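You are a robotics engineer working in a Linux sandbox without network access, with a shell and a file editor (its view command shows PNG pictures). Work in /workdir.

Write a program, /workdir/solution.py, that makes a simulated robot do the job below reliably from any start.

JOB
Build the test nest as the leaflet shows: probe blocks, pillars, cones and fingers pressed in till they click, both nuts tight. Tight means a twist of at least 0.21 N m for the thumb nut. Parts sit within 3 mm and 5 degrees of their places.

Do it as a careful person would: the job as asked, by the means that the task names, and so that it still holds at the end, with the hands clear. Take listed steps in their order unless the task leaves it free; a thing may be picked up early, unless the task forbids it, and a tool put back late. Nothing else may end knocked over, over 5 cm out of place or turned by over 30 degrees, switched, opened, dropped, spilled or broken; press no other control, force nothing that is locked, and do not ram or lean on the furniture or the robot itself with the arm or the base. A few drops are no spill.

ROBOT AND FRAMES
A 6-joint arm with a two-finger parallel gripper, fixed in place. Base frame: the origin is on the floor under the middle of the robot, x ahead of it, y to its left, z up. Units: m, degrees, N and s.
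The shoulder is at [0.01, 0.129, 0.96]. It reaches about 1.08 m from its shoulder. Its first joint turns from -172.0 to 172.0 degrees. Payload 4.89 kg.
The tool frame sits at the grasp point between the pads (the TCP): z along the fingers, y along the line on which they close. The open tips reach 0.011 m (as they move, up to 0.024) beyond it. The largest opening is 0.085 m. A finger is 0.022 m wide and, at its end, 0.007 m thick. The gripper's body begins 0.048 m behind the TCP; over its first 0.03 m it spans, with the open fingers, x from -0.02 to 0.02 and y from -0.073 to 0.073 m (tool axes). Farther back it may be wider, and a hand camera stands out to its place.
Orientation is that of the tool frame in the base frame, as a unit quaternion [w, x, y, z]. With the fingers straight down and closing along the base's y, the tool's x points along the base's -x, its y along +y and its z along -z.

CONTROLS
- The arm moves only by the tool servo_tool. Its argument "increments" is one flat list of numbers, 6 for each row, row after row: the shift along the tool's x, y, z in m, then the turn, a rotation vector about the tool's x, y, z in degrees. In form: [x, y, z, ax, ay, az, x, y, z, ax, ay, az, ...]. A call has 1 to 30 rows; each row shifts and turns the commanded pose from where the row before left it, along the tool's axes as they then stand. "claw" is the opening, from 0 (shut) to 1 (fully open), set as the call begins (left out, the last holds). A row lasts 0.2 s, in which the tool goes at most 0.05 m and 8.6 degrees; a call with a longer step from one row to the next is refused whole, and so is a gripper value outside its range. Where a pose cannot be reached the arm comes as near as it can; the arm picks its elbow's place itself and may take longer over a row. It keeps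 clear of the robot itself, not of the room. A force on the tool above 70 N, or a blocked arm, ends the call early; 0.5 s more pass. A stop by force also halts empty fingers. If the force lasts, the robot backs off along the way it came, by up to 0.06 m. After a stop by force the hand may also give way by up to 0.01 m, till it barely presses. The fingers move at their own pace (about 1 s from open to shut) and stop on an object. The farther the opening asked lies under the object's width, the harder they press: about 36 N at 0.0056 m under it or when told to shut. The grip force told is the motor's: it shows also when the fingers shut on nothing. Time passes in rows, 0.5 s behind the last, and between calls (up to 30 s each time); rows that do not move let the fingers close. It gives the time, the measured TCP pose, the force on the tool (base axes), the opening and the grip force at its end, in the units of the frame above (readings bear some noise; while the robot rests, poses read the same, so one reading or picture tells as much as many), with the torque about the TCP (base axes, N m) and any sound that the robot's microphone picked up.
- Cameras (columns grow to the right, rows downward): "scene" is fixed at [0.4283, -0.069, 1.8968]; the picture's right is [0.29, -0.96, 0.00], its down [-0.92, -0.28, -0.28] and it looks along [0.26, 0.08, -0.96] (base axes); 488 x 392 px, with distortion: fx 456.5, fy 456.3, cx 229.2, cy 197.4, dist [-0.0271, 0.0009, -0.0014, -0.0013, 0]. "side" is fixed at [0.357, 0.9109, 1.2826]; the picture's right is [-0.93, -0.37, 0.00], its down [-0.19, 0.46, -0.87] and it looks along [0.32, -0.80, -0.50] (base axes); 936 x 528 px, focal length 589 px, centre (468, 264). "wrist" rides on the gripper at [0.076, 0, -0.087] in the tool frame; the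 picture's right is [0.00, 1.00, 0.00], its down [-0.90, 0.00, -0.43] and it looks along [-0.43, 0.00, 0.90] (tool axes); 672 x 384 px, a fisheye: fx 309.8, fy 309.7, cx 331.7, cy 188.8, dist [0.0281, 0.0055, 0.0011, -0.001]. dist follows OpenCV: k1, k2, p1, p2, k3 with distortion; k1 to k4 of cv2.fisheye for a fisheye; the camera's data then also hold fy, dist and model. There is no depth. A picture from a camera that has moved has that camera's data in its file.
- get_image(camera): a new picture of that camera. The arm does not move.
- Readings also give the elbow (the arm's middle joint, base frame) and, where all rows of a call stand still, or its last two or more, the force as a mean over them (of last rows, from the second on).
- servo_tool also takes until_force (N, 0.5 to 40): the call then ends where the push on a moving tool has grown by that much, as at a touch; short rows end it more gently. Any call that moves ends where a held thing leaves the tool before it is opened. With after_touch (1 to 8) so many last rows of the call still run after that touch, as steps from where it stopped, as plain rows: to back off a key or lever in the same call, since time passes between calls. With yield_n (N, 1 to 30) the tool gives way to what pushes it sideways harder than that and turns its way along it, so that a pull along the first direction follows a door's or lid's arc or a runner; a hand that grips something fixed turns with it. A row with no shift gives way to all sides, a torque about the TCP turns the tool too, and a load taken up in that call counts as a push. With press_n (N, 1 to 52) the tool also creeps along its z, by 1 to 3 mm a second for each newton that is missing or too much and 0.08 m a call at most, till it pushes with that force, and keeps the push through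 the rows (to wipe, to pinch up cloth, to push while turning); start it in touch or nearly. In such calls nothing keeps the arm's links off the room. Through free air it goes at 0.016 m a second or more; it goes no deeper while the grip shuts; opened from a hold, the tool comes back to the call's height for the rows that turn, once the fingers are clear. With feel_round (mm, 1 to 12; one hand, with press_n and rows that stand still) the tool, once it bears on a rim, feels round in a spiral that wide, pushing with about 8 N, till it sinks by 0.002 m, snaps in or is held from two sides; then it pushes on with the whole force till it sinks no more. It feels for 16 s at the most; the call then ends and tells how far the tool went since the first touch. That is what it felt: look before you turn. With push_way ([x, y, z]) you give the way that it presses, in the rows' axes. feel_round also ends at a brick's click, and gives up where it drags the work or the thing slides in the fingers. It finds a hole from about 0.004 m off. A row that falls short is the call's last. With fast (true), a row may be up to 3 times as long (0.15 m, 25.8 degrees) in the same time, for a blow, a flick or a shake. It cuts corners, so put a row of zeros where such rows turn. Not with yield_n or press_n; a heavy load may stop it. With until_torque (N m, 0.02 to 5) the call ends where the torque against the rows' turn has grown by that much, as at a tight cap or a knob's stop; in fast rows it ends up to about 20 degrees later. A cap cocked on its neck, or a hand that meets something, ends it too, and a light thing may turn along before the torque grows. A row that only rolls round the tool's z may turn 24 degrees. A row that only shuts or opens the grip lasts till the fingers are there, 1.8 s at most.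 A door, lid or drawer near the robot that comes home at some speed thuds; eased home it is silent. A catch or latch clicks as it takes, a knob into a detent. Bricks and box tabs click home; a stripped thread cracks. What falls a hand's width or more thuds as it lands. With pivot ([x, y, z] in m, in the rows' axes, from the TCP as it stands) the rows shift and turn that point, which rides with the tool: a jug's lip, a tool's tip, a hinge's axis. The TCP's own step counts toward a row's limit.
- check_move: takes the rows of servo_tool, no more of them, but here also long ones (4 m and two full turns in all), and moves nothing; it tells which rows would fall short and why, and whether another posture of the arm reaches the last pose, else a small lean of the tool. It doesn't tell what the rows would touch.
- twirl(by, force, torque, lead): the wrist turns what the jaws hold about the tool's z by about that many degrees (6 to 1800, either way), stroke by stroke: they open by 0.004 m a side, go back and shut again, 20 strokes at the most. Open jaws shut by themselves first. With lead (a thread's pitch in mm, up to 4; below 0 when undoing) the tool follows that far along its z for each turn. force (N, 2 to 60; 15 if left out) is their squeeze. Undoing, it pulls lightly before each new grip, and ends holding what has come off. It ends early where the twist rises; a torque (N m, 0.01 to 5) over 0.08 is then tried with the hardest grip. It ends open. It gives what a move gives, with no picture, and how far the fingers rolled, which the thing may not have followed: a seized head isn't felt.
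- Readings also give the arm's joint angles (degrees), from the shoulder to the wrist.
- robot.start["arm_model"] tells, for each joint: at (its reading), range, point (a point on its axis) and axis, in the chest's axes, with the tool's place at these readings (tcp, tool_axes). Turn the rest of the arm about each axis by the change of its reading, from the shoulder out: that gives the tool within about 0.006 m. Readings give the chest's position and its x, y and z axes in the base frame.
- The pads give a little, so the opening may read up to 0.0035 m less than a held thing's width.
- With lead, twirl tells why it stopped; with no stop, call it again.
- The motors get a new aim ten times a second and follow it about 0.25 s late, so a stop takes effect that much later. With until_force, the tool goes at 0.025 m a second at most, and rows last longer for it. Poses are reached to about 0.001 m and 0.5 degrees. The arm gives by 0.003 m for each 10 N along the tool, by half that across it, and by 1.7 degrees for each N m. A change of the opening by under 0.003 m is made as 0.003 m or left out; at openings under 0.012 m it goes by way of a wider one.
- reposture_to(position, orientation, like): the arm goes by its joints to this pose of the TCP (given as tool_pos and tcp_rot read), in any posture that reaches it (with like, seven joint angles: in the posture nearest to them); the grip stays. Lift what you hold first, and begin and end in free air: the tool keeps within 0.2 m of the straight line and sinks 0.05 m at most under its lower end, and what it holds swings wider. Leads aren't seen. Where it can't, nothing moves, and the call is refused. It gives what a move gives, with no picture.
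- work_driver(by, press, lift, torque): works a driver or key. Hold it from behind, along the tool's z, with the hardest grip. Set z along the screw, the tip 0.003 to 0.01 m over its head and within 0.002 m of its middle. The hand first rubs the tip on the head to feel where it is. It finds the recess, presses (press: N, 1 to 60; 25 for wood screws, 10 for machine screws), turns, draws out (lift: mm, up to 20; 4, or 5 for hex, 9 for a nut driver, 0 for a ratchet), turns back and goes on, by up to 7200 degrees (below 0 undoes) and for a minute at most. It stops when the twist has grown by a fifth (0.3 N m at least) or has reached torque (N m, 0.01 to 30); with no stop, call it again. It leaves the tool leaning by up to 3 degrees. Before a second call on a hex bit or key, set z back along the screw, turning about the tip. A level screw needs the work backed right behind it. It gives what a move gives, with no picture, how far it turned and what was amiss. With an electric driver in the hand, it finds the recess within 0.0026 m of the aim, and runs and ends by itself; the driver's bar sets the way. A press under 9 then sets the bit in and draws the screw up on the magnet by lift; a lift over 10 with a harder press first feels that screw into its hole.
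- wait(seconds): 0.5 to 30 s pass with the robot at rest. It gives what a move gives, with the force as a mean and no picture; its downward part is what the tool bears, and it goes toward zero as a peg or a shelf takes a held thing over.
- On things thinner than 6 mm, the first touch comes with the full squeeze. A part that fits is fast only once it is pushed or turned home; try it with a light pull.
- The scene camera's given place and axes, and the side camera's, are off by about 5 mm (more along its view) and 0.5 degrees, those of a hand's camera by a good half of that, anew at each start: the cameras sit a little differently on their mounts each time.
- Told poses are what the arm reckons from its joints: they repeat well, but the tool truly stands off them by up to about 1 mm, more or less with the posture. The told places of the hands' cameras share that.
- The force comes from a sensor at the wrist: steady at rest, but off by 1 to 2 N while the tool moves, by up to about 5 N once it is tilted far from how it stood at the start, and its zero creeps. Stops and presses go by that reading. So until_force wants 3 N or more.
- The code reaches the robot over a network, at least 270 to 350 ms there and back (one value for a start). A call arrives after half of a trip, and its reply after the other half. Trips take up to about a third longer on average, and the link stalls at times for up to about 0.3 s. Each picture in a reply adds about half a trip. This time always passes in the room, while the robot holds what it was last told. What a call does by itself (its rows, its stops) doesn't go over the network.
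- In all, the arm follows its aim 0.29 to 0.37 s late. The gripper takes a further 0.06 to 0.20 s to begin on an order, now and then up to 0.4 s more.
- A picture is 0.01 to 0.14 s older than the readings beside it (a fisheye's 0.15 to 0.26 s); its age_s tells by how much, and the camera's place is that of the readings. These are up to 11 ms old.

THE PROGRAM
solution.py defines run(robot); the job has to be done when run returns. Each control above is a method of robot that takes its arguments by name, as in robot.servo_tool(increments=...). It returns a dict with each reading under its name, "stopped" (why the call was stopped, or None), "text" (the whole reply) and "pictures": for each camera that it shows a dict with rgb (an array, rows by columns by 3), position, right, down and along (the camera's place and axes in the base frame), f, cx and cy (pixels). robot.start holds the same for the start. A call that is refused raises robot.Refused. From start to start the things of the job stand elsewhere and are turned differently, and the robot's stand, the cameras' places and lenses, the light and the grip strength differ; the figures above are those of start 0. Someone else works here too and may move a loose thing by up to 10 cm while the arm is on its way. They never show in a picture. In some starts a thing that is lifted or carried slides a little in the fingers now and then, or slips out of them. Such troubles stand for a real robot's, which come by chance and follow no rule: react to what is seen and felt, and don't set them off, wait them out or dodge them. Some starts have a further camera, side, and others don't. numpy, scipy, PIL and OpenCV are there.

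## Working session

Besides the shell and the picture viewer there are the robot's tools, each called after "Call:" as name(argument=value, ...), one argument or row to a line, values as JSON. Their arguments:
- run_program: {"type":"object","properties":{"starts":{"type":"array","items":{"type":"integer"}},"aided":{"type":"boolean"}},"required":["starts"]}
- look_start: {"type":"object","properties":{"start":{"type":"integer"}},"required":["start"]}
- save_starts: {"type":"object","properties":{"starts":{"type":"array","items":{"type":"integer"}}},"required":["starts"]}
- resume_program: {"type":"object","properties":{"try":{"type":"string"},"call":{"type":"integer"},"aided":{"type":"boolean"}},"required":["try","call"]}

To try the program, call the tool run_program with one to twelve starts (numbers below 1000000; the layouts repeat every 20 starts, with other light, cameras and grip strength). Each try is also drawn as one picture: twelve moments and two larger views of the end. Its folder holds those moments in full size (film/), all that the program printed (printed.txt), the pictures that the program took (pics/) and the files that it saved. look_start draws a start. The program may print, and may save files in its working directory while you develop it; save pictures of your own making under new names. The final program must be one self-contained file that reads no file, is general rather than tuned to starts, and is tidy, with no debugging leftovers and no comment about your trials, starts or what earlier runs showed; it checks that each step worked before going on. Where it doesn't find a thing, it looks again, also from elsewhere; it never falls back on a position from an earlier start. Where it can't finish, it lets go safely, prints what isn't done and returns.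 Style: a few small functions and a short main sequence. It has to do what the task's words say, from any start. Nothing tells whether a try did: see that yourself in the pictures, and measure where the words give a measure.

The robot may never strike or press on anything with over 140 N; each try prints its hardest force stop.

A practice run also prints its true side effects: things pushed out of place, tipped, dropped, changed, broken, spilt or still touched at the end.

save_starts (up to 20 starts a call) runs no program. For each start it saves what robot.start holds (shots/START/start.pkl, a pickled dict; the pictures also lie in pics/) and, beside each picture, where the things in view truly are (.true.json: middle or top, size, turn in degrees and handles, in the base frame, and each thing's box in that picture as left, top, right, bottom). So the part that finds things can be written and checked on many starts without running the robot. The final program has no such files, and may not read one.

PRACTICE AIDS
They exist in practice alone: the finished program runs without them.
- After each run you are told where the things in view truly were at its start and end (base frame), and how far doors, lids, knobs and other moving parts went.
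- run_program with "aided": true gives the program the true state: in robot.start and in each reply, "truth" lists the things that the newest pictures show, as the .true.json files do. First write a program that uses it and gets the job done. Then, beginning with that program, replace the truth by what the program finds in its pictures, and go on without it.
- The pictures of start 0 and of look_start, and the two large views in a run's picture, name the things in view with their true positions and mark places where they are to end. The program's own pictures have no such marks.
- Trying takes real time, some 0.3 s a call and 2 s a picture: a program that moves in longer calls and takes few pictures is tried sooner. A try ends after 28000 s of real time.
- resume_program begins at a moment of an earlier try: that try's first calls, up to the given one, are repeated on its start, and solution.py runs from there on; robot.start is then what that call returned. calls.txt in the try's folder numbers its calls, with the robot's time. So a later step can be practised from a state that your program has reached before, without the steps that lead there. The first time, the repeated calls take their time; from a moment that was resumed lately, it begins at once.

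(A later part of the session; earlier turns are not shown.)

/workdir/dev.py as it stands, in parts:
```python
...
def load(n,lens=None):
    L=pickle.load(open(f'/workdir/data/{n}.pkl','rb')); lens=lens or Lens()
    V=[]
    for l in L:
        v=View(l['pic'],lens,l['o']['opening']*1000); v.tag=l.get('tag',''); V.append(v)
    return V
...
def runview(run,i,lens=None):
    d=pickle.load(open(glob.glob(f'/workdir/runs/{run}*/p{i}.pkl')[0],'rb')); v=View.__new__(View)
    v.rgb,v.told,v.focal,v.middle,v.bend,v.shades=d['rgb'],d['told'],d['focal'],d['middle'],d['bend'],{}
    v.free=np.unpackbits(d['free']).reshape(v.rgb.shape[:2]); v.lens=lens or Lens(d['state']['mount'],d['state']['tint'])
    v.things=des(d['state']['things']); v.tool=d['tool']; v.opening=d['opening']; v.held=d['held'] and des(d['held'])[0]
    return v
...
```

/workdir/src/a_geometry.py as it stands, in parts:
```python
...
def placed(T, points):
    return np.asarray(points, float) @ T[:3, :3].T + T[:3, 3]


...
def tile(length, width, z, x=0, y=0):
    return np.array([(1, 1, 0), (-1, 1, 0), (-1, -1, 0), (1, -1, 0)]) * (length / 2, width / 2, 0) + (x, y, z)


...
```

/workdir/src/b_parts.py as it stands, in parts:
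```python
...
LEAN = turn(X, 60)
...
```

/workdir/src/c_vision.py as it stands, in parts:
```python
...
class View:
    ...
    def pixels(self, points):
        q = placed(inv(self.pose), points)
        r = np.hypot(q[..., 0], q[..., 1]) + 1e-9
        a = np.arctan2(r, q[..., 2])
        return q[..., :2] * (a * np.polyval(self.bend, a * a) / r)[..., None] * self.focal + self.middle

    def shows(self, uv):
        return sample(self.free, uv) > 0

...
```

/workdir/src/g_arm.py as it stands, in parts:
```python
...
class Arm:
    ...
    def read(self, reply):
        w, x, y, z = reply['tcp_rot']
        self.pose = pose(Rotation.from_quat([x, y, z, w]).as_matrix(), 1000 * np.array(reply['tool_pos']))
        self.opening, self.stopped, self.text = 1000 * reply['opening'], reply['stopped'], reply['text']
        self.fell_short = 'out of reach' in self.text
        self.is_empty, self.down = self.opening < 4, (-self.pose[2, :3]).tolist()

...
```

```bash
cd /workdir; for d in runs/020_*; do f=$(find $d -name out.txt); echo "== $d snaps $(grep -c 'snap' $f) tight $(grep -c 'rose to the torque' $f) surveys $(grep -c '  survey' $f) moves $(grep -c '  move ' $f) $(tail -1 $f)"; grep -E '^Trying|^Looking|^Stopped|thud|crack' $f | cut -c1-160; done; ls runs/020_start60; cat runs/020_start60/printed.txt | tail -5
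```

```text
== runs/020_start60 snaps 13 tight 2 surveys 1 moves 37 END step 19 t2083 real3845 cpu183 end
   - c252 t617 n30  p[761.  157.6 916.5] F[0.2, 1.7, 0.6] M[-0.19, -0.07, 0.05] o0.0 stopped in row 15: the held thing left the tool; the commanded pose is now 
Trying again: the arm was stopped on its way: stopped in row 15: the held thing left the tool; the commanded pose is now the measured one.
Trying again: the fingers shut to 0.0 mm on the cone.
== runs/020_start62 snaps 13 tight 2 surveys 1 moves 32 END step 19 t1902 real3586 cpu145 end
== runs/020_start63 snaps 13 tight 2 surveys 3 moves 38 END step 19 t2119 real3771 cpu179 end
Trying again: the arm was stopped on its way: stopped in row 1: the held thing left the tool; the commanded pose is now the measured one.
Trying again: the arm was stopped on its way: stopped in row 9: the held thing left the tool; the commanded pose is now the measured one.
Trying again: the cone has slipped out.
== runs/020_start64 snaps 13 tight 2 surveys 3 moves 37 END step 19 t2415 real4290 cpu293 end
Trying again: the fingers shut to 0.0 mm on the pillar.
Trying again: the arm was stopped on its way: stopped in row 1: the held thing left the tool; the commanded pose is now the measured one.
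== runs/020_start65 snaps 13 tight 2 surveys 1 moves 32 END step 19 t1733 real3149 cpu120 end
== runs/020_start68 snaps 13 tight 2 surveys 1 moves 34 END step 19 t1841 real3517 cpu126 end
== runs/020_start70 snaps 13 tight 2 surveys 1 moves 35 END step 19 t1924 real3575 cpu146 end
== runs/020_start71 snaps 13 tight 2 surveys 2 moves 35 END step 19 t2113 real3881 cpu182 end
Trying again: the arm was stopped on its way: stopped in row 12: the held thing left the tool; the commanded pose is now the measured one.
== runs/020_start76 snaps 13 tight 2 surveys 1 moves 32 END step 19 t1791 real3505 cpu126 end
== runs/020_start77 snaps 13 tight 2 surveys 1 moves 41 END step 19 t2272 real4093 cpu160 end
Trying again: the arm was stopped on its way: stopped in row 1: the held thing left the tool; the commanded pose is now the measured one.
Trying again: the yellow block did not click.
Trying again: the arm was stopped on its way: stopped in row 3: the held thing left the tool; the commanded pose is now the measured one.
Trying again: the arm was stopped on its way: stopped in row 9: the held thing left the tool; the commanded pose is now the measured one.
== runs/020_start78 snaps 13 tight 2 surveys 1 moves 34 END step 19 t1822 real3408 cpu135 end
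Trying again: the fingers shut to 0.0 mm on the cone.
Trying again: the fingers stopped 7 mm short of the thumb nut.
== runs/020_start79 snaps 13 tight 2 surveys 2 moves 33 END step 19 t1952 real3545 cpu178 end
Looking again: the leaflet was not found.
Trying again: the fingers shut to 0.0 mm on the cone.
calls.txt
endtruth.pkl
film
film.png
out.txt
p1.pkl
p10.pkl
p100.pkl
p101.pkl
p102.pkl
p103.pkl
p104.pkl
p105.pkl
p106.pkl
p107.pkl
p108.pkl
p109.pkl
p11.pkl
p110.pkl
p111.pkl
p112.pkl
p113.pkl
p114.pkl
p115.pkl
p116.pkl
p117.pkl
p118.pkl
p119.pkl
p12.pkl
p120.pkl
p121.pkl
p122.pkl
p123.pkl
p124.pkl
p125.pkl
p126.pkl
p127.pkl
p128.pkl
p129.pkl
p13.pkl
p130.pkl
p131.pkl
p132.pkl
p133.pkl
p134.pkl
p135.pkl
p136.pkl
p137.pkl
p138.pkl
p139.pkl
p14.pkl
p140.pkl
p141.pkl
p142.pkl
p143.pkl
p144.pkl
p145.pkl
p146.pkl
p147.pkl
p148.pkl
p149.pkl
p15.pkl
p150.pkl
p151.pkl
p152.pkl
p153.pkl
p154.pkl
p155.pkl
p156.pkl
p157.pkl
p16.pkl
p17.pkl
p18.pkl
p19.pkl
p2.pkl
p20.pkl
p21.pkl
p22.pkl
p23.pkl
p24.pkl
p25.pkl
p26.pkl
p27.pkl
p28.pkl
p29.pkl
p3.pkl
p30.pkl
p31.pkl
p32.pkl
p33.pkl
p34.pkl
p35.pkl
p36.pkl
p37.pkl
p38.pkl
p39.pkl
p4.pkl
p40.pkl
p41.pkl
p42.pkl
p43.pkl
p44.pkl
p45.pkl
p46.pkl
p47.pkl
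p48.pkl
p49.pkl
p5.pkl
p50.pkl
p51.pkl
p52.pkl
p53.pkl
p54.pkl
p55.pkl
p56.pkl
p57.pkl
p58.pkl
p59.pkl
p6.pkl
p60.pkl
p61.pkl
p62.pkl
p63.pkl
p64.pkl
p65.pkl
p66.pkl
p67.pkl
p68.pkl
p69.pkl
p7.pkl
p70.pkl
p71.pkl
p72.pkl
p73.pkl
p74.pkl
p75.pkl
p76.pkl
p77.pkl
p78.pkl
p79.pkl
p8.pkl
p80.pkl
p81.pkl
p82.pkl
p83.pkl
p84.pkl
p85.pkl
p86.pkl
p87.pkl
p88.pkl
p89.pkl
p9.pkl
p90.pkl
p91.pkl
p92.pkl
p93.pkl
p94.pkl
p95.pkl
p96.pkl
p97.pkl
p98.pkl
p99.pkl
pics
printed.txt
r100.pkl
r101.pkl
r103.pkl
r104.pkl
r106.pkl
r107.pkl
r109.pkl
r111.pkl
r113.pkl
r115.pkl
r119.pkl
r120.pkl
r122.pkl
r123.pkl
r125.pkl
r126.pkl
r128.pkl
r129.pkl
r131.pkl
r133.pkl
r134.pkl
r136.pkl
r137.pkl
r139.pkl
r140.pkl
r142.pkl
r144.pkl
r145.pkl
r147.pkl
r148.pkl
r150.pkl
r151.pkl
r153.pkl
r154.pkl
r156.pkl
r157.pkl
r28.pkl
r29.pkl
r31.pkl
r32.pkl
r34.pkl
r35.pkl
r37.pkl
r38.pkl
r40.pkl
r41.pkl
r43.pkl
r44.pkl
r46.pkl
r47.pkl
r49.pkl
r50.pkl
r52.pkl
r54.pkl
r55.pkl
r57.pkl
r58.pkl
r60.pkl
r61.pkl
r63.pkl
r67.pkl
r69.pkl
r70.pkl
r72.pkl
r73.pkl
r75.pkl
r76.pkl
r78.pkl
r80.pkl
r81.pkl
r83.pkl
r84.pkl
r86.pkl
r87.pkl
r89.pkl
r90.pkl
r92.pkl
r93.pkl
r95.pkl
r96.pkl
r98.pkl
solution.py
state0.pkl
state1.pkl
state10.pkl
state11.pkl
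state12.pkl
state13.pkl
state14.pkl
state15.pkl
state16.pkl
state17.pkl
state18.pkl
state19.pkl
state2.pkl
state3.pkl
state4.pkl
state5.pkl
state6.pkl
state7.pkl
state8.pkl
state9.pkl
step 19 end
```

View /workdir/runs/020_start64/film.png

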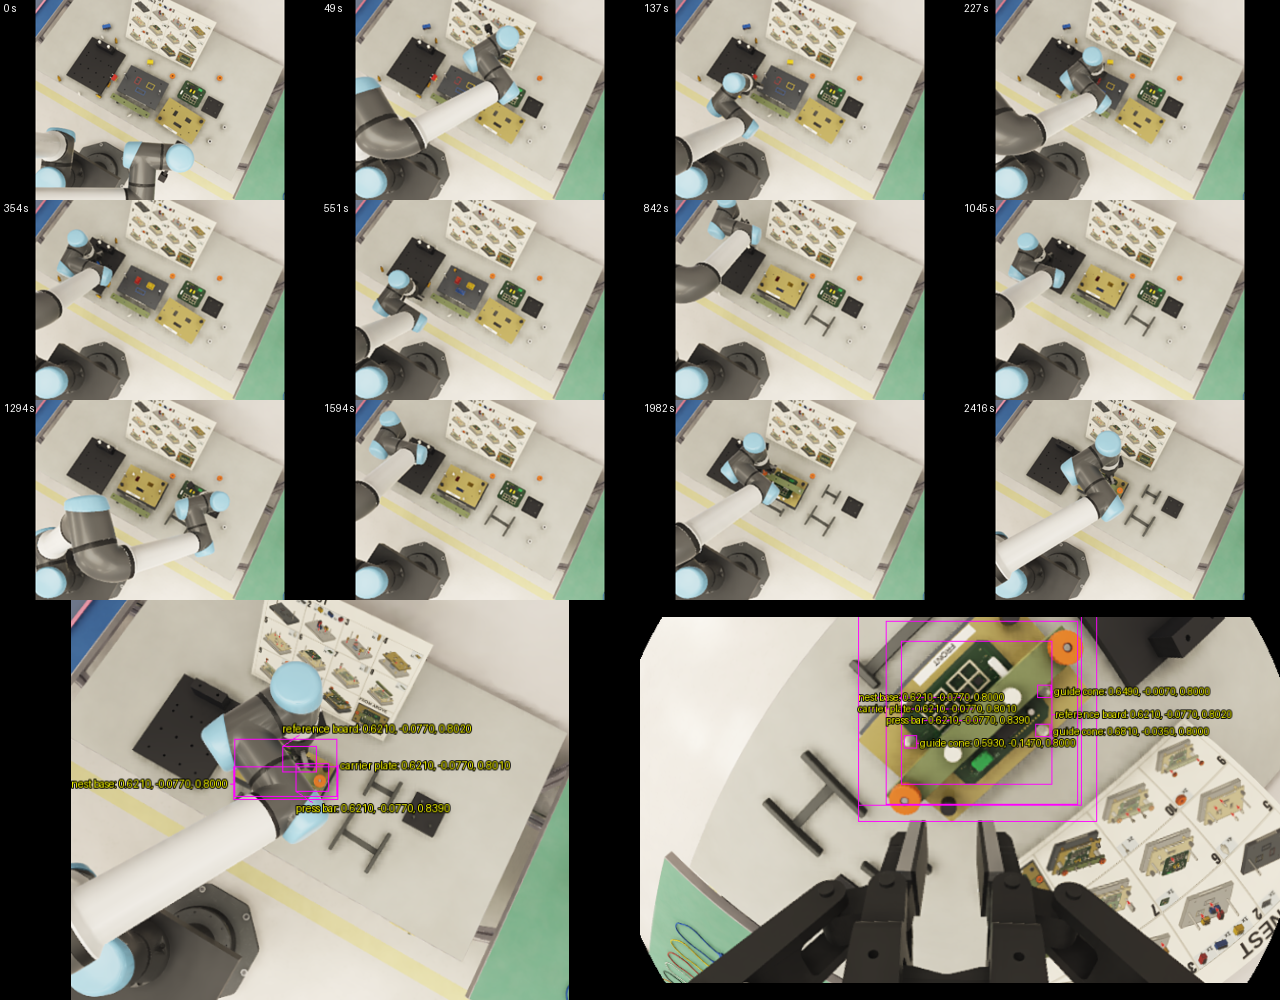

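```bash
cd /workdir; ls v | head -50; cat show.py; cat lg.py
```

```text
a.jpg
a.png
b.jpg
b.png
m0.jpg
m1.jpg
m2.jpg
m3.jpg
m4.jpg
"""show.py RUN p1 p2 ...  [h=half]: crops round the result of each picture"""
exec(open('/workdir/dev.py').read())
ims=[];run=sys.argv[1];half=90;size=450;cols=3
for a in sys.argv[2:]:
    if a[0]=='h': half=int(a[1:]); continue
    if a[0]=='s': size=int(a[1:]); continue
    if a[0]=='c': cols=int(a[1:]); continue
    if '_' in a: run=a; continue
    i=int(a); v=runview(run,i)
    try: R=result(run,i)
    except IndexError:
        try: R=result(run,i+1)
        except IndexError: R=[]
    if half==0:
        im=draw(v,[(t.marks,t.pose) for t in R],text=a); im[v.free==0]=im[v.free==0]*.8+(40,0,0); ims.append(im)
    else: ims.append(draw(v,[(t.marks,t.pose) for t in R],R[0].middle if R else placed(v.pose,(0,-24,173)),half,size,run[-4:]+' '+a))
sheet(ims,min(cols,len(ims)))
"""lg.py RUN [from_step [to_step]] [-q (no calls) | -v (all calls)]"""
import sys,re,glob
a=[x for x in sys.argv[1:] if x[0]!='-']; q='-q' in sys.argv; v='-v' in sys.argv
lo=int(a[1]) if len(a)>1 else -1; hi=int(a[2]) if len(a)>2 else 99
for f in sorted(glob.glob(f'/workdir/runs/{a[0]}*/out.txt')):
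    print('==',f.split('/')[-2]); st=-1; seen=''
    for l in open(f):
        l=l.rstrip()
        if l.startswith('STEP'): st=int(l.split()[1])
        if not lo<=st<=hi and not l.startswith('END'): continue
        if l.startswith(('  File','    ~','    ^','Traceback')): continue
        m=re.search(r'hardest press of base, trunk or arm so far: \d+ N( \| stops so far: \d+)?|stops so far: \d+',l)
        if m:
            l=l.replace(m.group(0),'' if m.group(0)==seen else 'HIT stopped '+m.group(0)[-28:]); seen=m.group(0)
        l=re.sub(r'(stopped in row \d+: [^|]*?) *(\|.*)? \1',r'\1 \2',l).replace('the tool went since the first touch','went')
        if re.match(r'   [.-] c\d',l):
            if not v and "'until_force': 5" in l and ' n11 ' in l and 'stopped' not in l: continue
            if q: continue
            if not v and not re.search(r"until|press|stopped|heard|'claw': 0.0|by",l): continue
            if not v and "'claw': 0.0" in l and ' o0.0' in l and 'stopped' not in l: continue
        l=re.sub(r'mean force: \[.*?\]','',l); l=re.sub(r'; the commanded pose (is now the measured one|now lies on the row.*?got)','',l)
        l=l.replace('the force on the tool changed by as much as was asked','TOUCH').replace('stopped in row','r').replace('np.float64','').replace("'",'').replace('it sank and bears again, or is held from two sides','SANK')
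        if not v: l=re.sub(r' M\[.*?\]','',l)
        print(re.sub(r' +',' ',l)[:260])
```

```bash
cd /workdir; for n in 60 63 64 71 77; do echo == $n; grep -E '^STEP|  move |^Trying|  survey' runs/020_start$n/out.txt | cut -c1-170 | grep -B1 -A3 '^Trying' ; done
```

```text
== 60
  move pillar press_in goal [-78. -58.   0.] up1.0  w14 worth0.84 short0.0 spread5 pick tilt30 cam-0.5 slant60 at [695.4 371.1 781.5]
Trying again: the arm was stopped on its way: stopped in row 15: the held thing left the tool; the commanded pose is now the measured one.
  move pillar press_in goal [-78. -58.   0.] up1.0  w14 worth0.41 short0.0 spread1 pick tilt50 cam0.8 slant40 at [725.8 206.8 764.1]
STEP 6 pillar c279 t678 real1098 cpu101
  move pillar press_in goal [ 78. -58.   0.] up1.0  w14 worth0.83 short0.0 spread5 pick tilt30 cam-0.5 slant60 at [541.3 226.8 766.4]
--
  move cone set_down goal [55.   3.7  6. ] up0.0  w12 worth0.83 short0.0 spread5 pick tilt10 cam0.2 slant10 at [904.1 422.4 765.6]
Trying again: the fingers shut to 0.0 mm on the cone.
  move cone set_down goal [-5.   3.7  6. ] up0.0  w12 worth0.83 short0.0 spread5 pick tilt0 cam-0.0 slant0 at [553.9 147.  764.3]
  move cone set_down goal [-75. -40.   0.] up1.0  w12 worth0.07 short3.3 spread5 pick tilt20 cam-0.3 slant70 at [694.6 357.8 782. ]
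  move cone press_in goal [ 40.  -61.5   8. ] up1.0  w12 worth0.54 short0.0 spread5 pick tilt0 cam0.0 slant0 at [665.6 437.2 781.3]
== 63
  move pillar press_in goal [-78.  58.   0.] up1.0  w14 worth0.84 short0.0 spread5 pick tilt30 cam-0.5 slant60 at [691.6 353.2 781.4]
Trying again: the arm was stopped on its way: stopped in row 1: the held thing left the tool; the commanded pose is now the measured one.
  move pillar press_in goal [-78.  58.   0.] up1.0  w14 worth0.84 short0.0 spread5 pick tilt30 cam-0.5 slant60 at [692.9 355.1 781.5]
STEP 4 pillar c222 t516 real846 cpu71
  move pillar set_down goal [10.8  1.2  7. ] up0.0  w34 worth0.66 short0.0 spread5 pick tilt0 cam0.0 slant0 at [689.7 232.  763.2]
--
  survey p91 mount [-0.2 -3.1 -0.1 -0.1 -0.2 -0.2] 
Trying again: the arm was stopped on its way: stopped in row 9: the held thing left the tool; the commanded pose is now the measured one.
  move pillar press_in goal [ 78. -58.  -0.] up1.0  w14 worth0.84 short0.0 spread5 pick tilt30 cam-0.5 slant60 at [651.9 285.5 781.4]
STEP 7 carrier plate c358 t818 real1275 cpu110
  move carrier plate lower_on goal [-0.  0. 25.] up1.0  w37 worth1.00 short4.5 spread5 pick tilt0 cam0.0 slant0 at [ 564.8 -179.6  778.7]
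--
  survey p134 mount [-0.2 -3.1 -0.1 -0.1 -0.2 -0.2] 
Trying again: the cone has slipped out.
  move cone set_down goal [-25. -40.   0.] up1.0  w12 worth0.07 short3.3 spread5 pick tilt20 cam-0.3 slant70 at [685.7 292.1 781.7]
  move cone press_in goal [-69.  30.   8.] up1.0  w12 worth0.54 short0.0 spread5 pick tilt0 cam0.0 slant0 at [665.2 383.2 781.2]
STEP 10 cone c534 t1209 real1854 cpu149
== 64
  move pillar press_in goal [78. 58.  0.] up1.0  w14 worth0.83 short0.0 spread5 pick tilt30 cam-0.5 slant60 at [432.9 334.8 766.4]
Trying again: the fingers shut to 0.0 mm on the pillar.
  move pillar set_down goal [-10.8   1.2   7. ] up0.0  w34 worth0.63 short0.0 spread5 pick tilt0 cam0.0 slant0 at [457.1 108.4 763.2]
Trying again: the arm was stopped on its way: stopped in row 1: the held thing left the tool; the commanded pose is now the measured one.
  move pillar set_down goal [-10.8   1.2   7. ] up-0.0  w34 worth0.66 short0.0 spread5 pick tilt0 cam0.0 slant0 at [457.6 113.5 763.2]
  move pillar press_in goal [78. 58.  0.] up1.0  w14 worth0.84 short0.0 spread5 pick tilt30 cam-0.5 slant60 at [596.7 199.8 781.5]
STEP 5 pillar c271 t615 real965 cpu77
== 71
  survey p57 mount [-0.9  0.2  4.8 -0.   0.1  0. ] 
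Trying again: the arm was stopped on its way: stopped in row 12: the held thing left the tool; the commanded pose is now the measured one.
  move blue block press_in goal [  0. -28.   0.] up1.0  w46 worth0.86 short0.0 spread5 pick tilt50 cam0.8 slant40 at [744.2 223.9 777.8]
STEP 3 pillar c174 t414 real765 cpu85
  move pillar press_in goal [-78.  58.   0.] up1.0  w14 worth0.81 short0.0 spread5 pick tilt60 cam0.9 slant30 at [571.   60.  761.8]
== 77
  move red block press_in goal [-40.  18.   0.] up1.0  w32 worth1.00 short0.0 spread5 pick tilt0 cam0.0 slant0 at [781.9 384.6 781.1]
Trying again: the arm was stopped on its way: stopped in row 1: the held thing left the tool; the commanded pose is now the measured one.
  move red block press_in goal [-40.  18.   0.] up1.0  w32 worth1.00 short0.0 spread5 pick tilt0 cam0.0 slant0 at [781.9 384.7 780.6]
STEP 1 yellow block c120 t279 real537 cpu52
  move yellow block set_down goal [ 9.1  0.2 12. ] up-0.0  w32 worth1.00 short0.0 spread5 pick tilt0 cam0.0 slant0 at [913.5  19.7 764.8]
  move yellow block press_in goal [34. 22.  0.] up1.0  w32 worth0.86 short0.0 spread5 pick tilt40 cam-0.6 slant50 at [740.1 319.9 784.2]
Trying again: the yellow block did not click.
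  move yellow block set_down goal [70. 30.  0.] up1.0  w32 worth0.86 short0.0 spread5 pick tilt50 cam0.8 slant40 at [737.6 320.4 779.1]
  move yellow block press_in goal [34. 22.  0.] up1.0  w24 worth1.00 short0.0 spread5 pick tilt0 cam0.0 slant0 at [781.9 239.8 781.3]
STEP 2 blue block c199 t520 real846 cpu64
--
  move sleeve lower_on goal [-97.6   0.   33. ] up1.0  w20 worth1.00 short0.0 spread5 pick tilt0 cam-0.0 slant0 at [ 778.5 -365.2  782.8]
Trying again: the arm was stopped on its way: stopped in row 3: the held thing left the tool; the commanded pose is now the measured one.
  move sleeve lower_on goal [-97.6   0.   33. ] up1.0  w20 worth1.00 short0.0 spread5 pick tilt0 cam-0.0 slant0 at [ 777.8 -365.3  783. ]
STEP 14 sleeve c626 t1550 real2378 cpu140
  move sleeve lower_on goal [97.6  0.  33. ] up1.0  w20 worth0.99 short0.0 spread5 pick tilt15 cam-0.3 slant15 at [ 984.2 -290.   781.4]
--
  move thumb nut screw_on goal [-97.6   0.   85. ] up1.0  w30 worth0.71 short0.0 spread5 pick tilt0 cam-0.0 slant0 at [ 784.  -464.1  765.7]
Trying again: the arm was stopped on its way: stopped in row 9: the held thing left the tool; the commanded pose is now the measured one.
  move thumb nut screw_on goal [-97.6   0.   85. ] up1.0  w30 worth0.71 short0.0 spread5 pick tilt0 cam0.0 slant0 at [ 773.6 -385.4  765.9]
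STEP 17 thumb nut c712 t1913 real3172 cpu152
  move thumb nut set_down goal [-50.  -5.   0.] up1.0  w30 worth0.72 short0.0 spread5 pick tilt20 cam-0.3 slant20 at [ 985.9 -349.1  766.6]
```

```bash
cd /workdir; ls runs | head -30; ls pics | head; ls runs/001*/pics | head -40; cat runs/001*/calls.txt | head -30
```

```text
002_start0
003_start1
003_start3
004_start1
005_start1
006_start1
007_start0
007_start1
007_start2
007_start3
007_start4
007_start5
007_start6
007_start7
007_start8
007_start9
008_start10
008_start11
008_start12
008_start13
008_start14
008_start15
008_start16
008_start17
008_start18
008_start19
009_start21
009_start34
009_start36
010_start21ls: cannot access 'runs/001*/pics': No such file or directory
cat: 'runs/001*/calls.txt': No such file or directory
```

```bash
cd /workdir; export OMP_NUM_THREADS=1; cat dev.py; cat > t46.py <<'EOF'
exec(open('dev.py').read())
import glob
best=[]
for d in sorted(glob.glob('runs/020_*')):
    st=pickle.load(open(d+'/state0.pkl','rb'))[0]
    L=[t for t in st['things'] if t[0]=='leaflet'][0][2]
    for f in glob.glob(d+'/p[0-9]*.pkl'):
        i=int(f.split('/p')[-1][:-4])
        if i>60: continue
        v=runview(d.split('/')[1],i)
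        C=placed(L@LEAN,tile(420,297,0,0,148.5)); uv=v.pixels(C)
        if v.shows(uv).sum()>=3: best.append((cv2.contourArea(np.float32(uv)),d,i))
best.sort(reverse=True); print(best[:5])
EOF
timeout 500 python t46.py
```

```text
import pickle,json,glob,sys,time
exec(''.join(open(f).read() for f in sorted(glob.glob('/workdir/src/[a-y]_*.py'))))
np.set_printoptions(precision=2,suppress=True,linewidth=220)
TRUTH=json.load(open('/workdir/data/truth.json'))
def load(n,lens=None):
    L=pickle.load(open(f'/workdir/data/{n}.pkl','rb')); lens=lens or Lens()
    V=[]
    for l in L:
        v=View(l['pic'],lens,l['o']['opening']*1000); v.tag=l.get('tag',''); V.append(v)
    return V
def truth(n,name): return [t for t in TRUTH[str(n)] if name in t['name']]
def draw(view,items,centre=None,half=60,size=360,text=''):
    if centre is None: im=view.rgb.copy(); s=1; o=np.zeros(2)
    else:
        c=view.pixels(np.array(centre)).round().astype(int); o=c-half; s=size/(2*half)
        c=np.clip(c,-50,720)
        im=np.pad(view.rgb,((500,500),(500,500),(0,0)))[c[1]-half+500:c[1]+half+500,c[0]-half+500:c[0]+half+500]
        im=cv2.resize(im,(size,size),interpolation=cv2.INTER_CUBIC)
    for marks,T in items:
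        for sh,(P,uv,n) in outline(marks,T,view).items():
            e=edge_strength(view,sh,uv,n)
            for p,k in zip((uv-o+.5)*s-.5,e): cv2.circle(im,tuple((p*16).astype(int)),16,(0,255,0) if k>.5 else (255,0,255),-1,cv2.LINE_AA,4)
    cv2.putText(im,text,(4,16),0,.5,(255,255,0),2);cv2.putText(im,text,(4,16),0,.5,(0,0,0),1)
    return im
def sheet(ims,cols,out='/workdir/v/a.jpg'):
    ims=list(ims)
    while len(ims)%cols: ims.append(ims[0]*0)
    cv2.imwrite(out,np.vstack([np.hstack(ims[i:i+cols]) for i in range(0,len(ims),cols)])[:,:,::-1],[1,90])
MOUNTS=pickle.load(open('/workdir/data/mounts.pkl','rb'))
def loadc(n): return load(n,Lens(MOUNTS[n]))
def closeups(V,name): return [(v,1000*np.array(eval(v.tag[v.tag.index('['):]))) for v in V if name in v.tag and '[' in v.tag]
def patch(view,T,w,h,res):
    u=(np.arange(int(w/res))+.5)*res-w/2; v=h/2-(np.arange(int(h/res))+.5)*res
    P=placed(T,np.stack(np.broadcast_arrays(u[None],v[:,None],0),-1))
    return cv2.remap(view.rgb,np.float32(view.pixels(P)),None,cv2.INTER_CUBIC)
def grid(im,res,step=5):
    im=np.ascontiguousarray(im); h,w=im.shape[:2]
    for i in range(-60,61):
        for j in range(-60,61):
            x,y=int(w/2+i*step/res),int(h/2-j*step/res)
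            if 0<=x<w and 0<=y<h: cv2.circle(im,(x,y),2 if i==0 or j==0 else 1,(255,0,255),-1)
    return im
KINDS={k.name:k for k in (HOLDER,BASE,CARRIER,BOARD,LEAFLET,BAR,RED,BLUE,YELLOW,NUT,PILLAR,SLEEVE,FINGER,CONE)}
def loadk(n): return [Thing(KINDS[a],KINDS[a].stances[i].marks,T,s) for a,i,T,s in pickle.load(open(f'/workdir/data/k{n}.pkl','rb'))]
def loads(n):
    V=loadc(n); S=[v for v in V if v.tag=='survey']
    t=np.median([np.percentile(v.rgb[40:230,100:570],70,axis=(0,1)) for v in S],0); V[0].lens.tint=t/t.mean()
    return V,S
def topview(S,things,g=None,step=1.1):
    im,P=mosaic(S,g or Ground([t for t in things if t.kind.large and t.kind is not LEAFLET]),8,step); im=np.ascontiguousarray(np.clip(im[::-1,::-1]*190,0,255).astype(np.uint8))
    for t in things:
        for s in t.kind.solids:
            c=placed(t.pose,s); uv=np.c_[P[0,-1,1]-c[:,1],P[-1,0,0]-c[:,0]]/step
            cv2.polylines(im,[cv2.convexHull(np.int32(uv*16))],True,(255,0,255),1,cv2.LINE_AA,4)
        cv2.putText(im,'%s%.0f'%(t.kind.name[:2],t.score*100),tuple(np.int32(uv.max(0))),0,.45,(200,0,0),1,cv2.LINE_AA)
    return im
def des(L): return [Thing(KINDS[a],KINDS[a].stances[i].marks,T,s,se) for a,i,T,s,se in L]
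def runview(run,i,lens=None):
    d=pickle.load(open(glob.glob(f'/workdir/runs/{run}*/p{i}.pkl')[0],'rb')); v=View.__new__(View)
    v.rgb,v.told,v.focal,v.middle,v.bend,v.shades=d['rgb'],d['told'],d['focal'],d['middle'],d['bend'],{}
    v.free=np.unpackbits(d['free']).reshape(v.rgb.shape[:2]); v.lens=lens or Lens(d['state']['mount'],d['state']['tint'])
    v.things=des(d['state']['things']); v.tool=d['tool']; v.opening=d['opening']; v.held=d['held'] and des(d['held'])[0]
    return v
def result(run,i): return des(pickle.load(open(glob.glob(f'/workdir/runs/{run}*/r{i}.pkl')[0],'rb')))
def runscan(run,first=1,lens=None):
    lens=lens or Lens(); S=[runview(run,i,lens) for i in range(first,first+18)]
    t=np.median([np.percentile(v.rgb[40:230,100:570],70,axis=(0,1)) for v in S],0); lens.tint=t/t.mean(); return S
def D(t): return 'None' if t is None else '%s %s tilt%.0f sc%.2f' % (t.kind.name, np.round(t.middle,1), angle(t.pose[:3, 2], Z), t.score)
[]
```

```bash
cd /workdir; export OMP_NUM_THREADS=1; cat > t46.py <<'EOF'
exec(open('dev.py').read())
import glob
# best-resolution mosaic of the leaflet from one run
d=sys.argv[1]
st=pickle.load(open(f'runs/{d}/state0.pkl','rb'))[0]
L=[t for t in st['things'] if t[0]=='leaflet'][0][2]
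res=.3;w,h=440,310
u=(np.arange(int(w/res))+.5)*res-w/2; v_=h/2-(np.arange(int(h/res))+.5)*res+148.5
P=placed(L@LEAN,np.stack(np.broadcast_arrays(u[None],v_[:,None],0),-1))
out=np.zeros(P.shape,np.uint8); bq=np.zeros(P.shape[:2])
for f in glob.glob(f'runs/{d}/p[0-9]*.pkl'):
    i=int(f.split('/p')[-1][:-4])
    if i>110: continue
    v=runview(d,i)
    uv=v.pixels(P[::8,::8]); 
    if v.shows(uv).mean()<.2: continue
    uv=np.float32(v.pixels(P)); ok=cv2.remap(v.free,uv,None,cv2.INTER_NEAREST)>0
    gx=np.gradient(uv,axis=1); gy=np.gradient(uv,axis=0); q=np.minimum(norm(gx,axis=2),norm(gy,axis=2))*ok
    m=q>bq; out[m]=cv2.remap(v.rgb,uv,None,cv2.INTER_CUBIC)[m]; bq[m]=q[m]
cv2.imwrite('v/a.jpg',out[:,:,::-1])
EOF
timeout 500 python t46.py 020_start64
```

```text
(no output)
```

View /workdir/v/a.jpg

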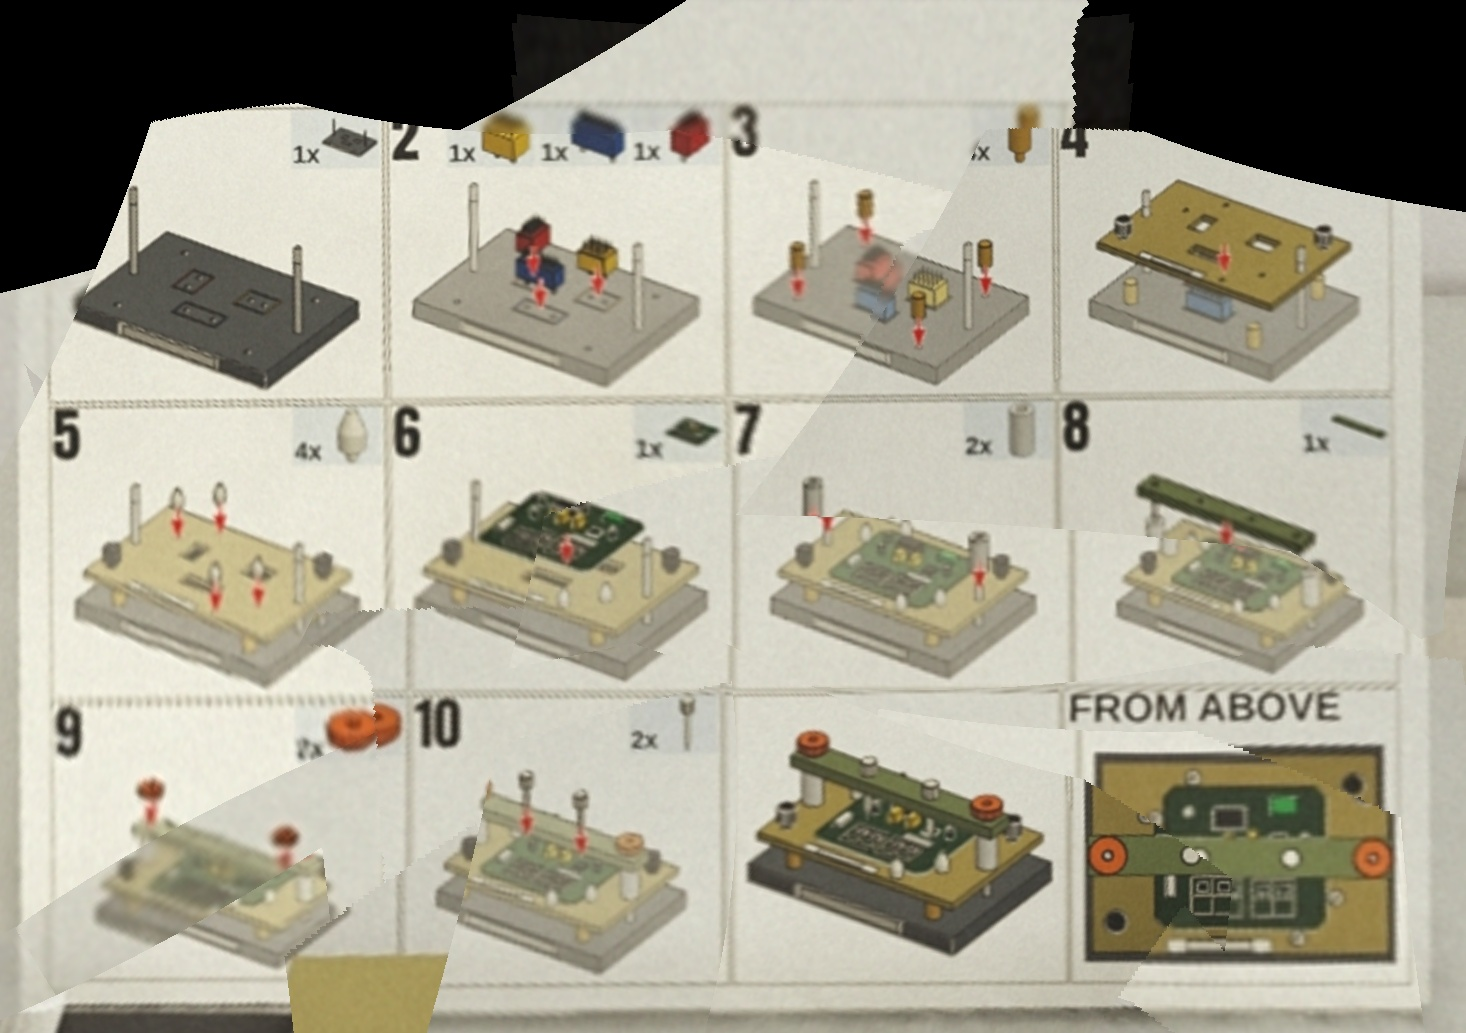

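```bash
cd /workdir; head -5 runs/020_start77/calls.txt | cut -c1-250; tail -3 runs/020_start77/calls.txt | cut -c1-250; python lg.py 020_start77 1 1 | cut -c1-220 | head -50
```

```text
1 2.5 s servo_tool
2 5.8 s servo_tool
3 6.2 s get_image
4 8.9 s servo_tool
5 9.3 s get_image
785 2270.3 s servo_tool
786 2272.3 s servo_tool
787 2272.6 s get_image
== 020_start77
STEP 1 yellow block c120 t279 real537 cpu52
 inspect p41 yellow block [913.1 19.7 752.1] tilt91 yaw142 sc1.06 -> yellow block [913.5 19.7 751.4] tilt90 yaw143 sc0.85
 truth yellow probe block [ 2.3 -1.8 0.6] tilt 90 size [0.032, 0.024, 0.041]
 move yellow block set_down goal [ 9.1 0.2 12. ] up-0.0 w32 worth1.00 short0.0 spread5 pick tilt0 cam0.0 slant0 at [913.5 19.7 764.8]
 - c130 t306 n3 {claw: 0.0} p[913.4 19.7 765.5] F[0.3, 0.1, 0.8] o31.9 
 aim p42 held [ 0. -0.5 -1.2 0.1 0. -0. ] sc0.14>0.59 T [748. 309.6 781.1]
 truth yellow probe block [ 1.9 -2. 0.5] tilt 90 size [0.032, 0.024, 0.041]
 - c135 t317 n2 {until_force: 4} p[748.1 309.8 781.7] F[-0.1, -0.1, 0.4] o31.9 r 2: TOUCH 
 inspect p44 yellow block [748. 309.5 767. ] tilt90 yaw120 sc1.00 -> yellow block [747.2 307.6 767.3] tilt90 yaw120 sc0.94
 truth yellow probe block [ 3. -0.3 0.7] tilt 90 size [0.032, 0.024, 0.041]
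 move yellow block press_in goal [34. 22. 0.] up1.0 w32 worth0.86 short0.0 spread5 pick tilt40 cam-0.6 slant50 at [740.1 319.9 784.2]
 - c146 t343 n3 {claw: 0.0} p[739.8 320.5 784. ] F[-0.9, -0.2, -0.6] o31.9 
 aim p45 held [-0. 1.4 1.3 0.2 0. 0. ] sc0.72>0.83 T [780.7 -28. 786.4]
 truth yellow probe block [ 0.4 -0.7 1.2] tilt 0 size [0.032, 0.024, 0.041]
 - c152 t365 n2 {press_n: 25, feel_round: 4} p[779.5 -27.1 788. ] F[1.0, 1.6, 1.4] o31.9 r 2: SANK | went: [-0.0003, 0.0006, -0.0079] | r 2: SANK
 - c153 t383 n2 {press_n: 34, feel_round: 1} p[779.5 -27.2 787.9] F[-2.7, 1.8, 6.9] o31.9 | went: [0.0, 0.0, -0.0001]
 aim p46 held [0. 1.3 1.3 0.2 0. 0. ] sc0.71>0.81 T [780.7 -28. 786.4]
 truth yellow probe block [ 0.2 -0.8 1.1] tilt 1 size [0.032, 0.024, 0.041]
 - c158 t398 n2 {press_n: 25, feel_round: 6} p[780.1 -26.9 788.4] F[1.4, 1.1, 1.2] o31.9 r 2: SANK | went: [0.0005, 0.0008, -0.0075] | r 2: SANK
 - c159 t415 n2 {press_n: 34, feel_round: 1} p[780.1 -26.8 788.9] F[-2.8, -1.1, 8.5] o31.9 | went: [0.0, 0.0, 0.0005]
 aim p47 held [ 0. 0.2 0.6 0.1 -0. -0. ] sc0.73>0.73 T [739.8 320.5 784. ]
 truth yellow probe block [ 1.1 -0.8 0.5] tilt 90 size [0.032, 0.024, 0.041]
 - c165 t431 n2 {until_force: 4} p[739.8 319.9 784.4] F[-1.1, -1.4, 1.4] o31.9
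Trying again: the yellow block did not click.
 inspect p49 yellow block [747.2 307.6 767.3] tilt90 yaw120 sc1.00 -> yellow block [745.3 307. 767.4] tilt90 yaw120 sc0.93
 truth yellow probe block [ 2.9 -0.7 0.6] tilt 90 size [0.032, 0.024, 0.041]
 move yellow block set_down goal [70. 30. 0.] up1.0 w32 worth0.86 short0.0 spread5 pick tilt50 cam0.8 slant40 at [737.6 320.4 779.1]
 - c176 t459 n3 {claw: 0.0} p[737.6 320.2 779.1] F[-1.1, -0.7, -1.5] o31.9 
 aim p50 held [-0. 0.5 -0.7 -0.3 0. 0. ] sc0.48>0.68 T [771.5 239.6 780.7]
 truth yellow probe block [ 0.3 -0.3 -0. ] tilt 0 size [0.032, 0.024, 0.041]
 - c181 t472 n6 {until_force: 4} p[771.6 240.2 781.5] F[0.2, 0.7, 0.6] o31.9 r 6: TOUCH 
 inspect p52 yellow block [783.2 239.6 765.5] tilt0 yaw90 sc1.00 -> yellow block [781.9 239.3 765.8] tilt0 yaw90 sc0.95
 truth yellow probe block [ 2.1 -0.3 1.2] tilt 0 size [0.032, 0.024, 0.041]
 move yellow block press_in goal [34. 22. 0.] up1.0 w24 worth1.00 short0.0 spread5 pick tilt0 cam0.0 slant0 at [781.9 239.8 781.3]
 - c192 t500 n3 {claw: 0.0} p[783.1 239.6 781.6] F[2.5, 0.7, 0.5] o23.9 
 aim p53 held [-0.8 -0. 0.5 -0. -0. 0. ] sc0.68>0.69 T [797.4 -28.3 787.3]
 truth yellow probe block [0. 0.2 1. ] tilt 1 size [0.032, 0.024, 0.041]
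 - c197 t517 n2 {press_n: 25, feel_round: 4} p[799.4 -27.7 787.4] F[-0.1, 0.0, 0.9] o23.9 r 2: SANK | went: [0.0024, 0.0011, -0.0101] | heard: snap | r 2: SANK
END step 19 t2272 real4093 cpu160 end
```

```bash
cd /workdir; for n in 60 78 79 64; do echo == $n; python lg.py 020_start$n | cut -c1-200 | grep -B6 -A6 'Trying again: the fingers'; done
```

```text
== 60
 truth guide cone [ 0.7 -0.3 0.4] tilt 1 size [0.012, 0.012, 0.026]
 - c412 t994 n2 {press_n: 25, feel_round: 4} p[735.1 -9.3 819. ] F[0.2, 0.7, 2.8] o12.0 r 2: SANK | went: [-0.0002, 0.0001, -0.0056] | heard: snap | r 2: SANK
STEP 10 cone c414 t997 real1544 cpu125
 inspect p98 cone [906.3 423.2 746.5] tilt84 yaw-149 sc0.49 -> cone [911.3 426.8 745.7] tilt90 yaw31 sc0.72
 truth guide cone [-353.8 -281.1 0.3] tilt 90 size [0.012, 0.012, 0.026]
 move cone set_down goal [55. 3.7 6. ] up0.0 w12 worth0.83 short0.0 spread5 pick tilt10 cam0.2 slant10 at [904.1 422.4 765.6]
Trying again: the fingers shut to 0.0 mm on the cone.
 inspect p100 cone [554.9 142.6 745.3] tilt89 yaw-74 sc0.48 -> cone [555.5 142.2 746. ] tilt90 yaw-72 sc0.70
 truth guide cone [ 1.1 -1.2 0. ] tilt 90 size [0.012, 0.012, 0.026]
 move cone set_down goal [-5. 3.7 6. ] up0.0 w12 worth0.83 short0.0 spread5 pick tilt0 cam-0.0 slant0 at [553.9 147. 764.3]
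 - c434 t1053 n3 {claw: 0.0} p[554.6 146.8 764.4] F[0.8, 0.4, 0.4] o11.6 
 aim p101 held [-0.4 -0.4 0.3 -0. 0. 0. ] sc0.66>0.79 T [704.6 362.6 779.4]
 truth guide cone [-0.9 -0.4 0.1] tilt 90 size [0.012, 0.012, 0.026]
== 78
 - c389 t911 n2 {press_n: 25, feel_round: 4} p[557.9 32.3 819.6] F[-0.1, -0.2, 1.9] o12.1 r 2: SANK | went: [0.0003, 0.0001, -0.0057] | heard: snap | r 2: SANK
STEP 11 cone c391 t914 real1377 cpu98
 inspect p90 cone [496.6 -35.3 745.4] tilt90 yaw-155 sc0.55 -> cone [496.1 -35.6 745.9] tilt90 yaw-154 sc0.79
 truth guide cone [ 0.2 -0.2 0.1] tilt 90 size [0.012, 0.012, 0.026]
 move cone set_down goal [-8.7 -0. 6. ] up0.0 w12 worth0.83 short0.0 spread5 pick tilt0 cam0.0 slant0 at [500.6 -33.5 764.2]
 - c399 t933 n11 {until_force: 5} p[501. -33.1 764.2] F[0.4, -0.4, 0.4] o18.7 r 11: TOUCH 
Trying again: the fingers shut to 0.0 mm on the cone.
 inspect p94 cone [480.4 21.5 745.8] tilt90 yaw-126 sc0.68 -> cone [480.4 21.1 745.6] tilt90 yaw-126 sc0.81
 truth guide cone [1. 0.5 0.4] tilt 90 size [0.012, 0.012, 0.026]
 inspect p94 cone [435.8 123.7 743.9] tilt92 yaw-74 sc0.53 -> cone [480.4 21.1 745.6] tilt90 yaw-126 sc0.81
 truth guide cone [1. 0.5 0.4] tilt 90 size [0.012, 0.012, 0.026]
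 move cone set_down goal [-8.7 -0. 6. ] up0.0 w12 worth0.79 short0.0 spread5 pick tilt5 cam0.1 slant5 at [487.3 30.6 764.8]
 - c417 t968 n3 {claw: 0.0} p[487.8 31. 765.2] F[0.3, -0.9, 1.0] o11.7 
--
 inspect p120 press bar [614.8 77.4 840. ] tilt0 yaw-85 sc1.00 -> press bar [614.5 77.5 839.7] tilt1 yaw-85 sc0.54
 truth press bar [0.5 0.5 0.3] tilt 0 size [0.226, 0.03, 0.012]
STEP 16 thumb nut c554 t1284 real2055 cpu126
 inspect p122 thumb nut [ 681.4 -254.6 756.3] tilt6 yaw1 sc0.92 -> thumb nut [ 680.8 -254.9 755.4] tilt0 yaw3 sc0.94
 move thumb nut screw_on goal [-97.6 -0. 85. ] up1.0 w30 worth0.71 short0.0 spread5 pick tilt0 cam0.0 slant0 at [ 680.8 -254.9 775. ]
 - c562 t1307 n11 {until_force: 5} p[ 680.9 -255.1 780.8] F[0.1, -0.1, 1.3] o36.7 r 11: TOUCH 
Trying again: the fingers stopped 7 mm short of the thumb nut.
 inspect p124 thumb nut [ 729.1 -411.4 747.2] tilt5 yaw-2 sc0.88 -> thumb nut [ 728.4 -411.1 746.3] tilt0 yaw-0 sc0.91
 move thumb nut screw_on goal [-97.6 -0. 85. ] up1.0 w30 worth0.71 short0.0 spread5 pick tilt0 cam-0.0 slant0 at [ 728.4 -411.1 765.8]
 - c574 t1328 n3 {claw: 0.0} p[ 728.5 -411. 765.4] F[0.5, -0.2, 0.7] o28.9 
 aim p125 held [-0.1 0.5 1. -0.2 0.1 0. ] sc0.31>0.61 T [606.6 174.7 871.1]
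 - c580 t1343 n5 {until_force: 4} p[606.2 174.8 878.6] F[0.8, -0.7, 1.1] o28.9 r 5: TOUCH 
 - c581 t1407 n0 {by: 1800, force: 20, torque: 0.3, lead: (1.25)} p[606.2 175.5 875.4] F[0.4, -1.0, 0.3] o42.9 | fingers rolled: 1110.0 | strokes: 7
== 79
 truth guide cone [ 1.3 -0.8 -0.1] tilt 0 size [0.012, 0.012, 0.026]
 - c346 t781 n2 {press_n: 25, feel_round: 4} p[697.3 -47.3 820.2] F[-0.4, -0.2, 2.6] o11.5 r 2: SANK | went: [0.0002, 0.0001, -0.0059] | heard: snap | r 2: SANK
STEP 9 cone c348 t784 real1232 cpu100
 inspect p94 cone [412.7 388.7 746. ] tilt90 yaw-56 sc0.77 -> cone [412.6 388.8 745.8] tilt90 yaw-56 sc0.77
 truth guide cone [ 1.1 -0.2 0.2] tilt 90 size [0.012, 0.012, 0.026]
 move cone set_down goal [-8.7 -0. 6. ] up0.0 w12 worth0.83 short0.0 spread5 pick tilt0 cam0.0 slant0 at [409.8 392.9 764.1]
Trying again: the fingers shut to 0.0 mm on the cone.
 inspect p96 cone [433.9 59.6 746. ] tilt90 yaw-107 sc0.68 -> cone [433.4 59. 745.6] tilt90 yaw-106 sc0.82
 truth guide cone [ 1.2 -0.1 0.4] tilt 90 size [0.012, 0.012, 0.026]
 move cone set_down goal [-8.7 -0. 6. ] up-0.0 w12 worth0.83 short0.0 spread5 pick tilt0 cam-0.0 slant0 at [434.8 63.8 763.9]
 - c367 t829 n11 {until_force: 5} p[434.3 64.1 764. ] F[0.3, 0.2, 0.2] o18.9 r 11: TOUCH 
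 - c369 t832 n3 {claw: 0.0} p[434.4 64. 765. ] F[0.0, 0.1, -0.3] o11.5 
 aim p97 held [-0.3 0.4 0.1 0.1 -0. -0. ] sc0.64>0.66 T [551.2 214.8 780.4]
== 64
 truth support pillar [0.4 0.6 1.4] tilt 0 size [0.014, 0.014, 0.034]
 - c199 t468 n2 {press_n: 25, feel_round: 4} p[687.1 -13.9 782. ] F[-1.1, -0.7, 3.8] o14.0 r 2: SANK | went: [-0.0006, -0.0004, -0.0124] | heard: snap | r 2: SANK
STEP 4 pillar c201 t471 real788 cpu66
 inspect p55 pillar [438.4 343.4 745.6] tilt91 yaw-125 sc0.84 -> pillar [439.4 344.1 746.8] tilt90 yaw-125 sc0.81
 truth support pillar [1.4 0.6 0.2] tilt 90 size [0.014, 0.014, 0.034]
 move pillar press_in goal [78. 58. 0.] up1.0 w14 worth0.83 short0.0 spread5 pick tilt30 cam-0.5 slant60 at [432.9 334.8 766.4]
Trying again: the fingers shut to 0.0 mm on the pillar.
 track holder [ 0.6 1.3 -0. 0. 0. -0. ]
 inspect p57 pillar [462.9 103.1 746. ] tilt90 yaw-93 sc0.83 -> pillar [463.9 103.3 746.9] tilt90 yaw-93 sc0.81
 truth support pillar [-0.9 -0.9 0.1] tilt 90 size [0.014, 0.014, 0.034]
 move pillar set_down goal [-10.8 1.2 7. ] up0.0 w34 worth0.63 short0.0 spread5 pick tilt0 cam0.0 slant0 at [457.1 108.4 763.2]
 - c221 t516 n3 {claw: 0.0} p[457. 108.6 764. ] F[-0.3, -0.1, 1.3] o33.9 
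 - c223 t518 n12 p[456.9 108.6 783.8] F[-0.4, -0.2, 0.0] o0.0 r 1: the held thing left the tool 
```

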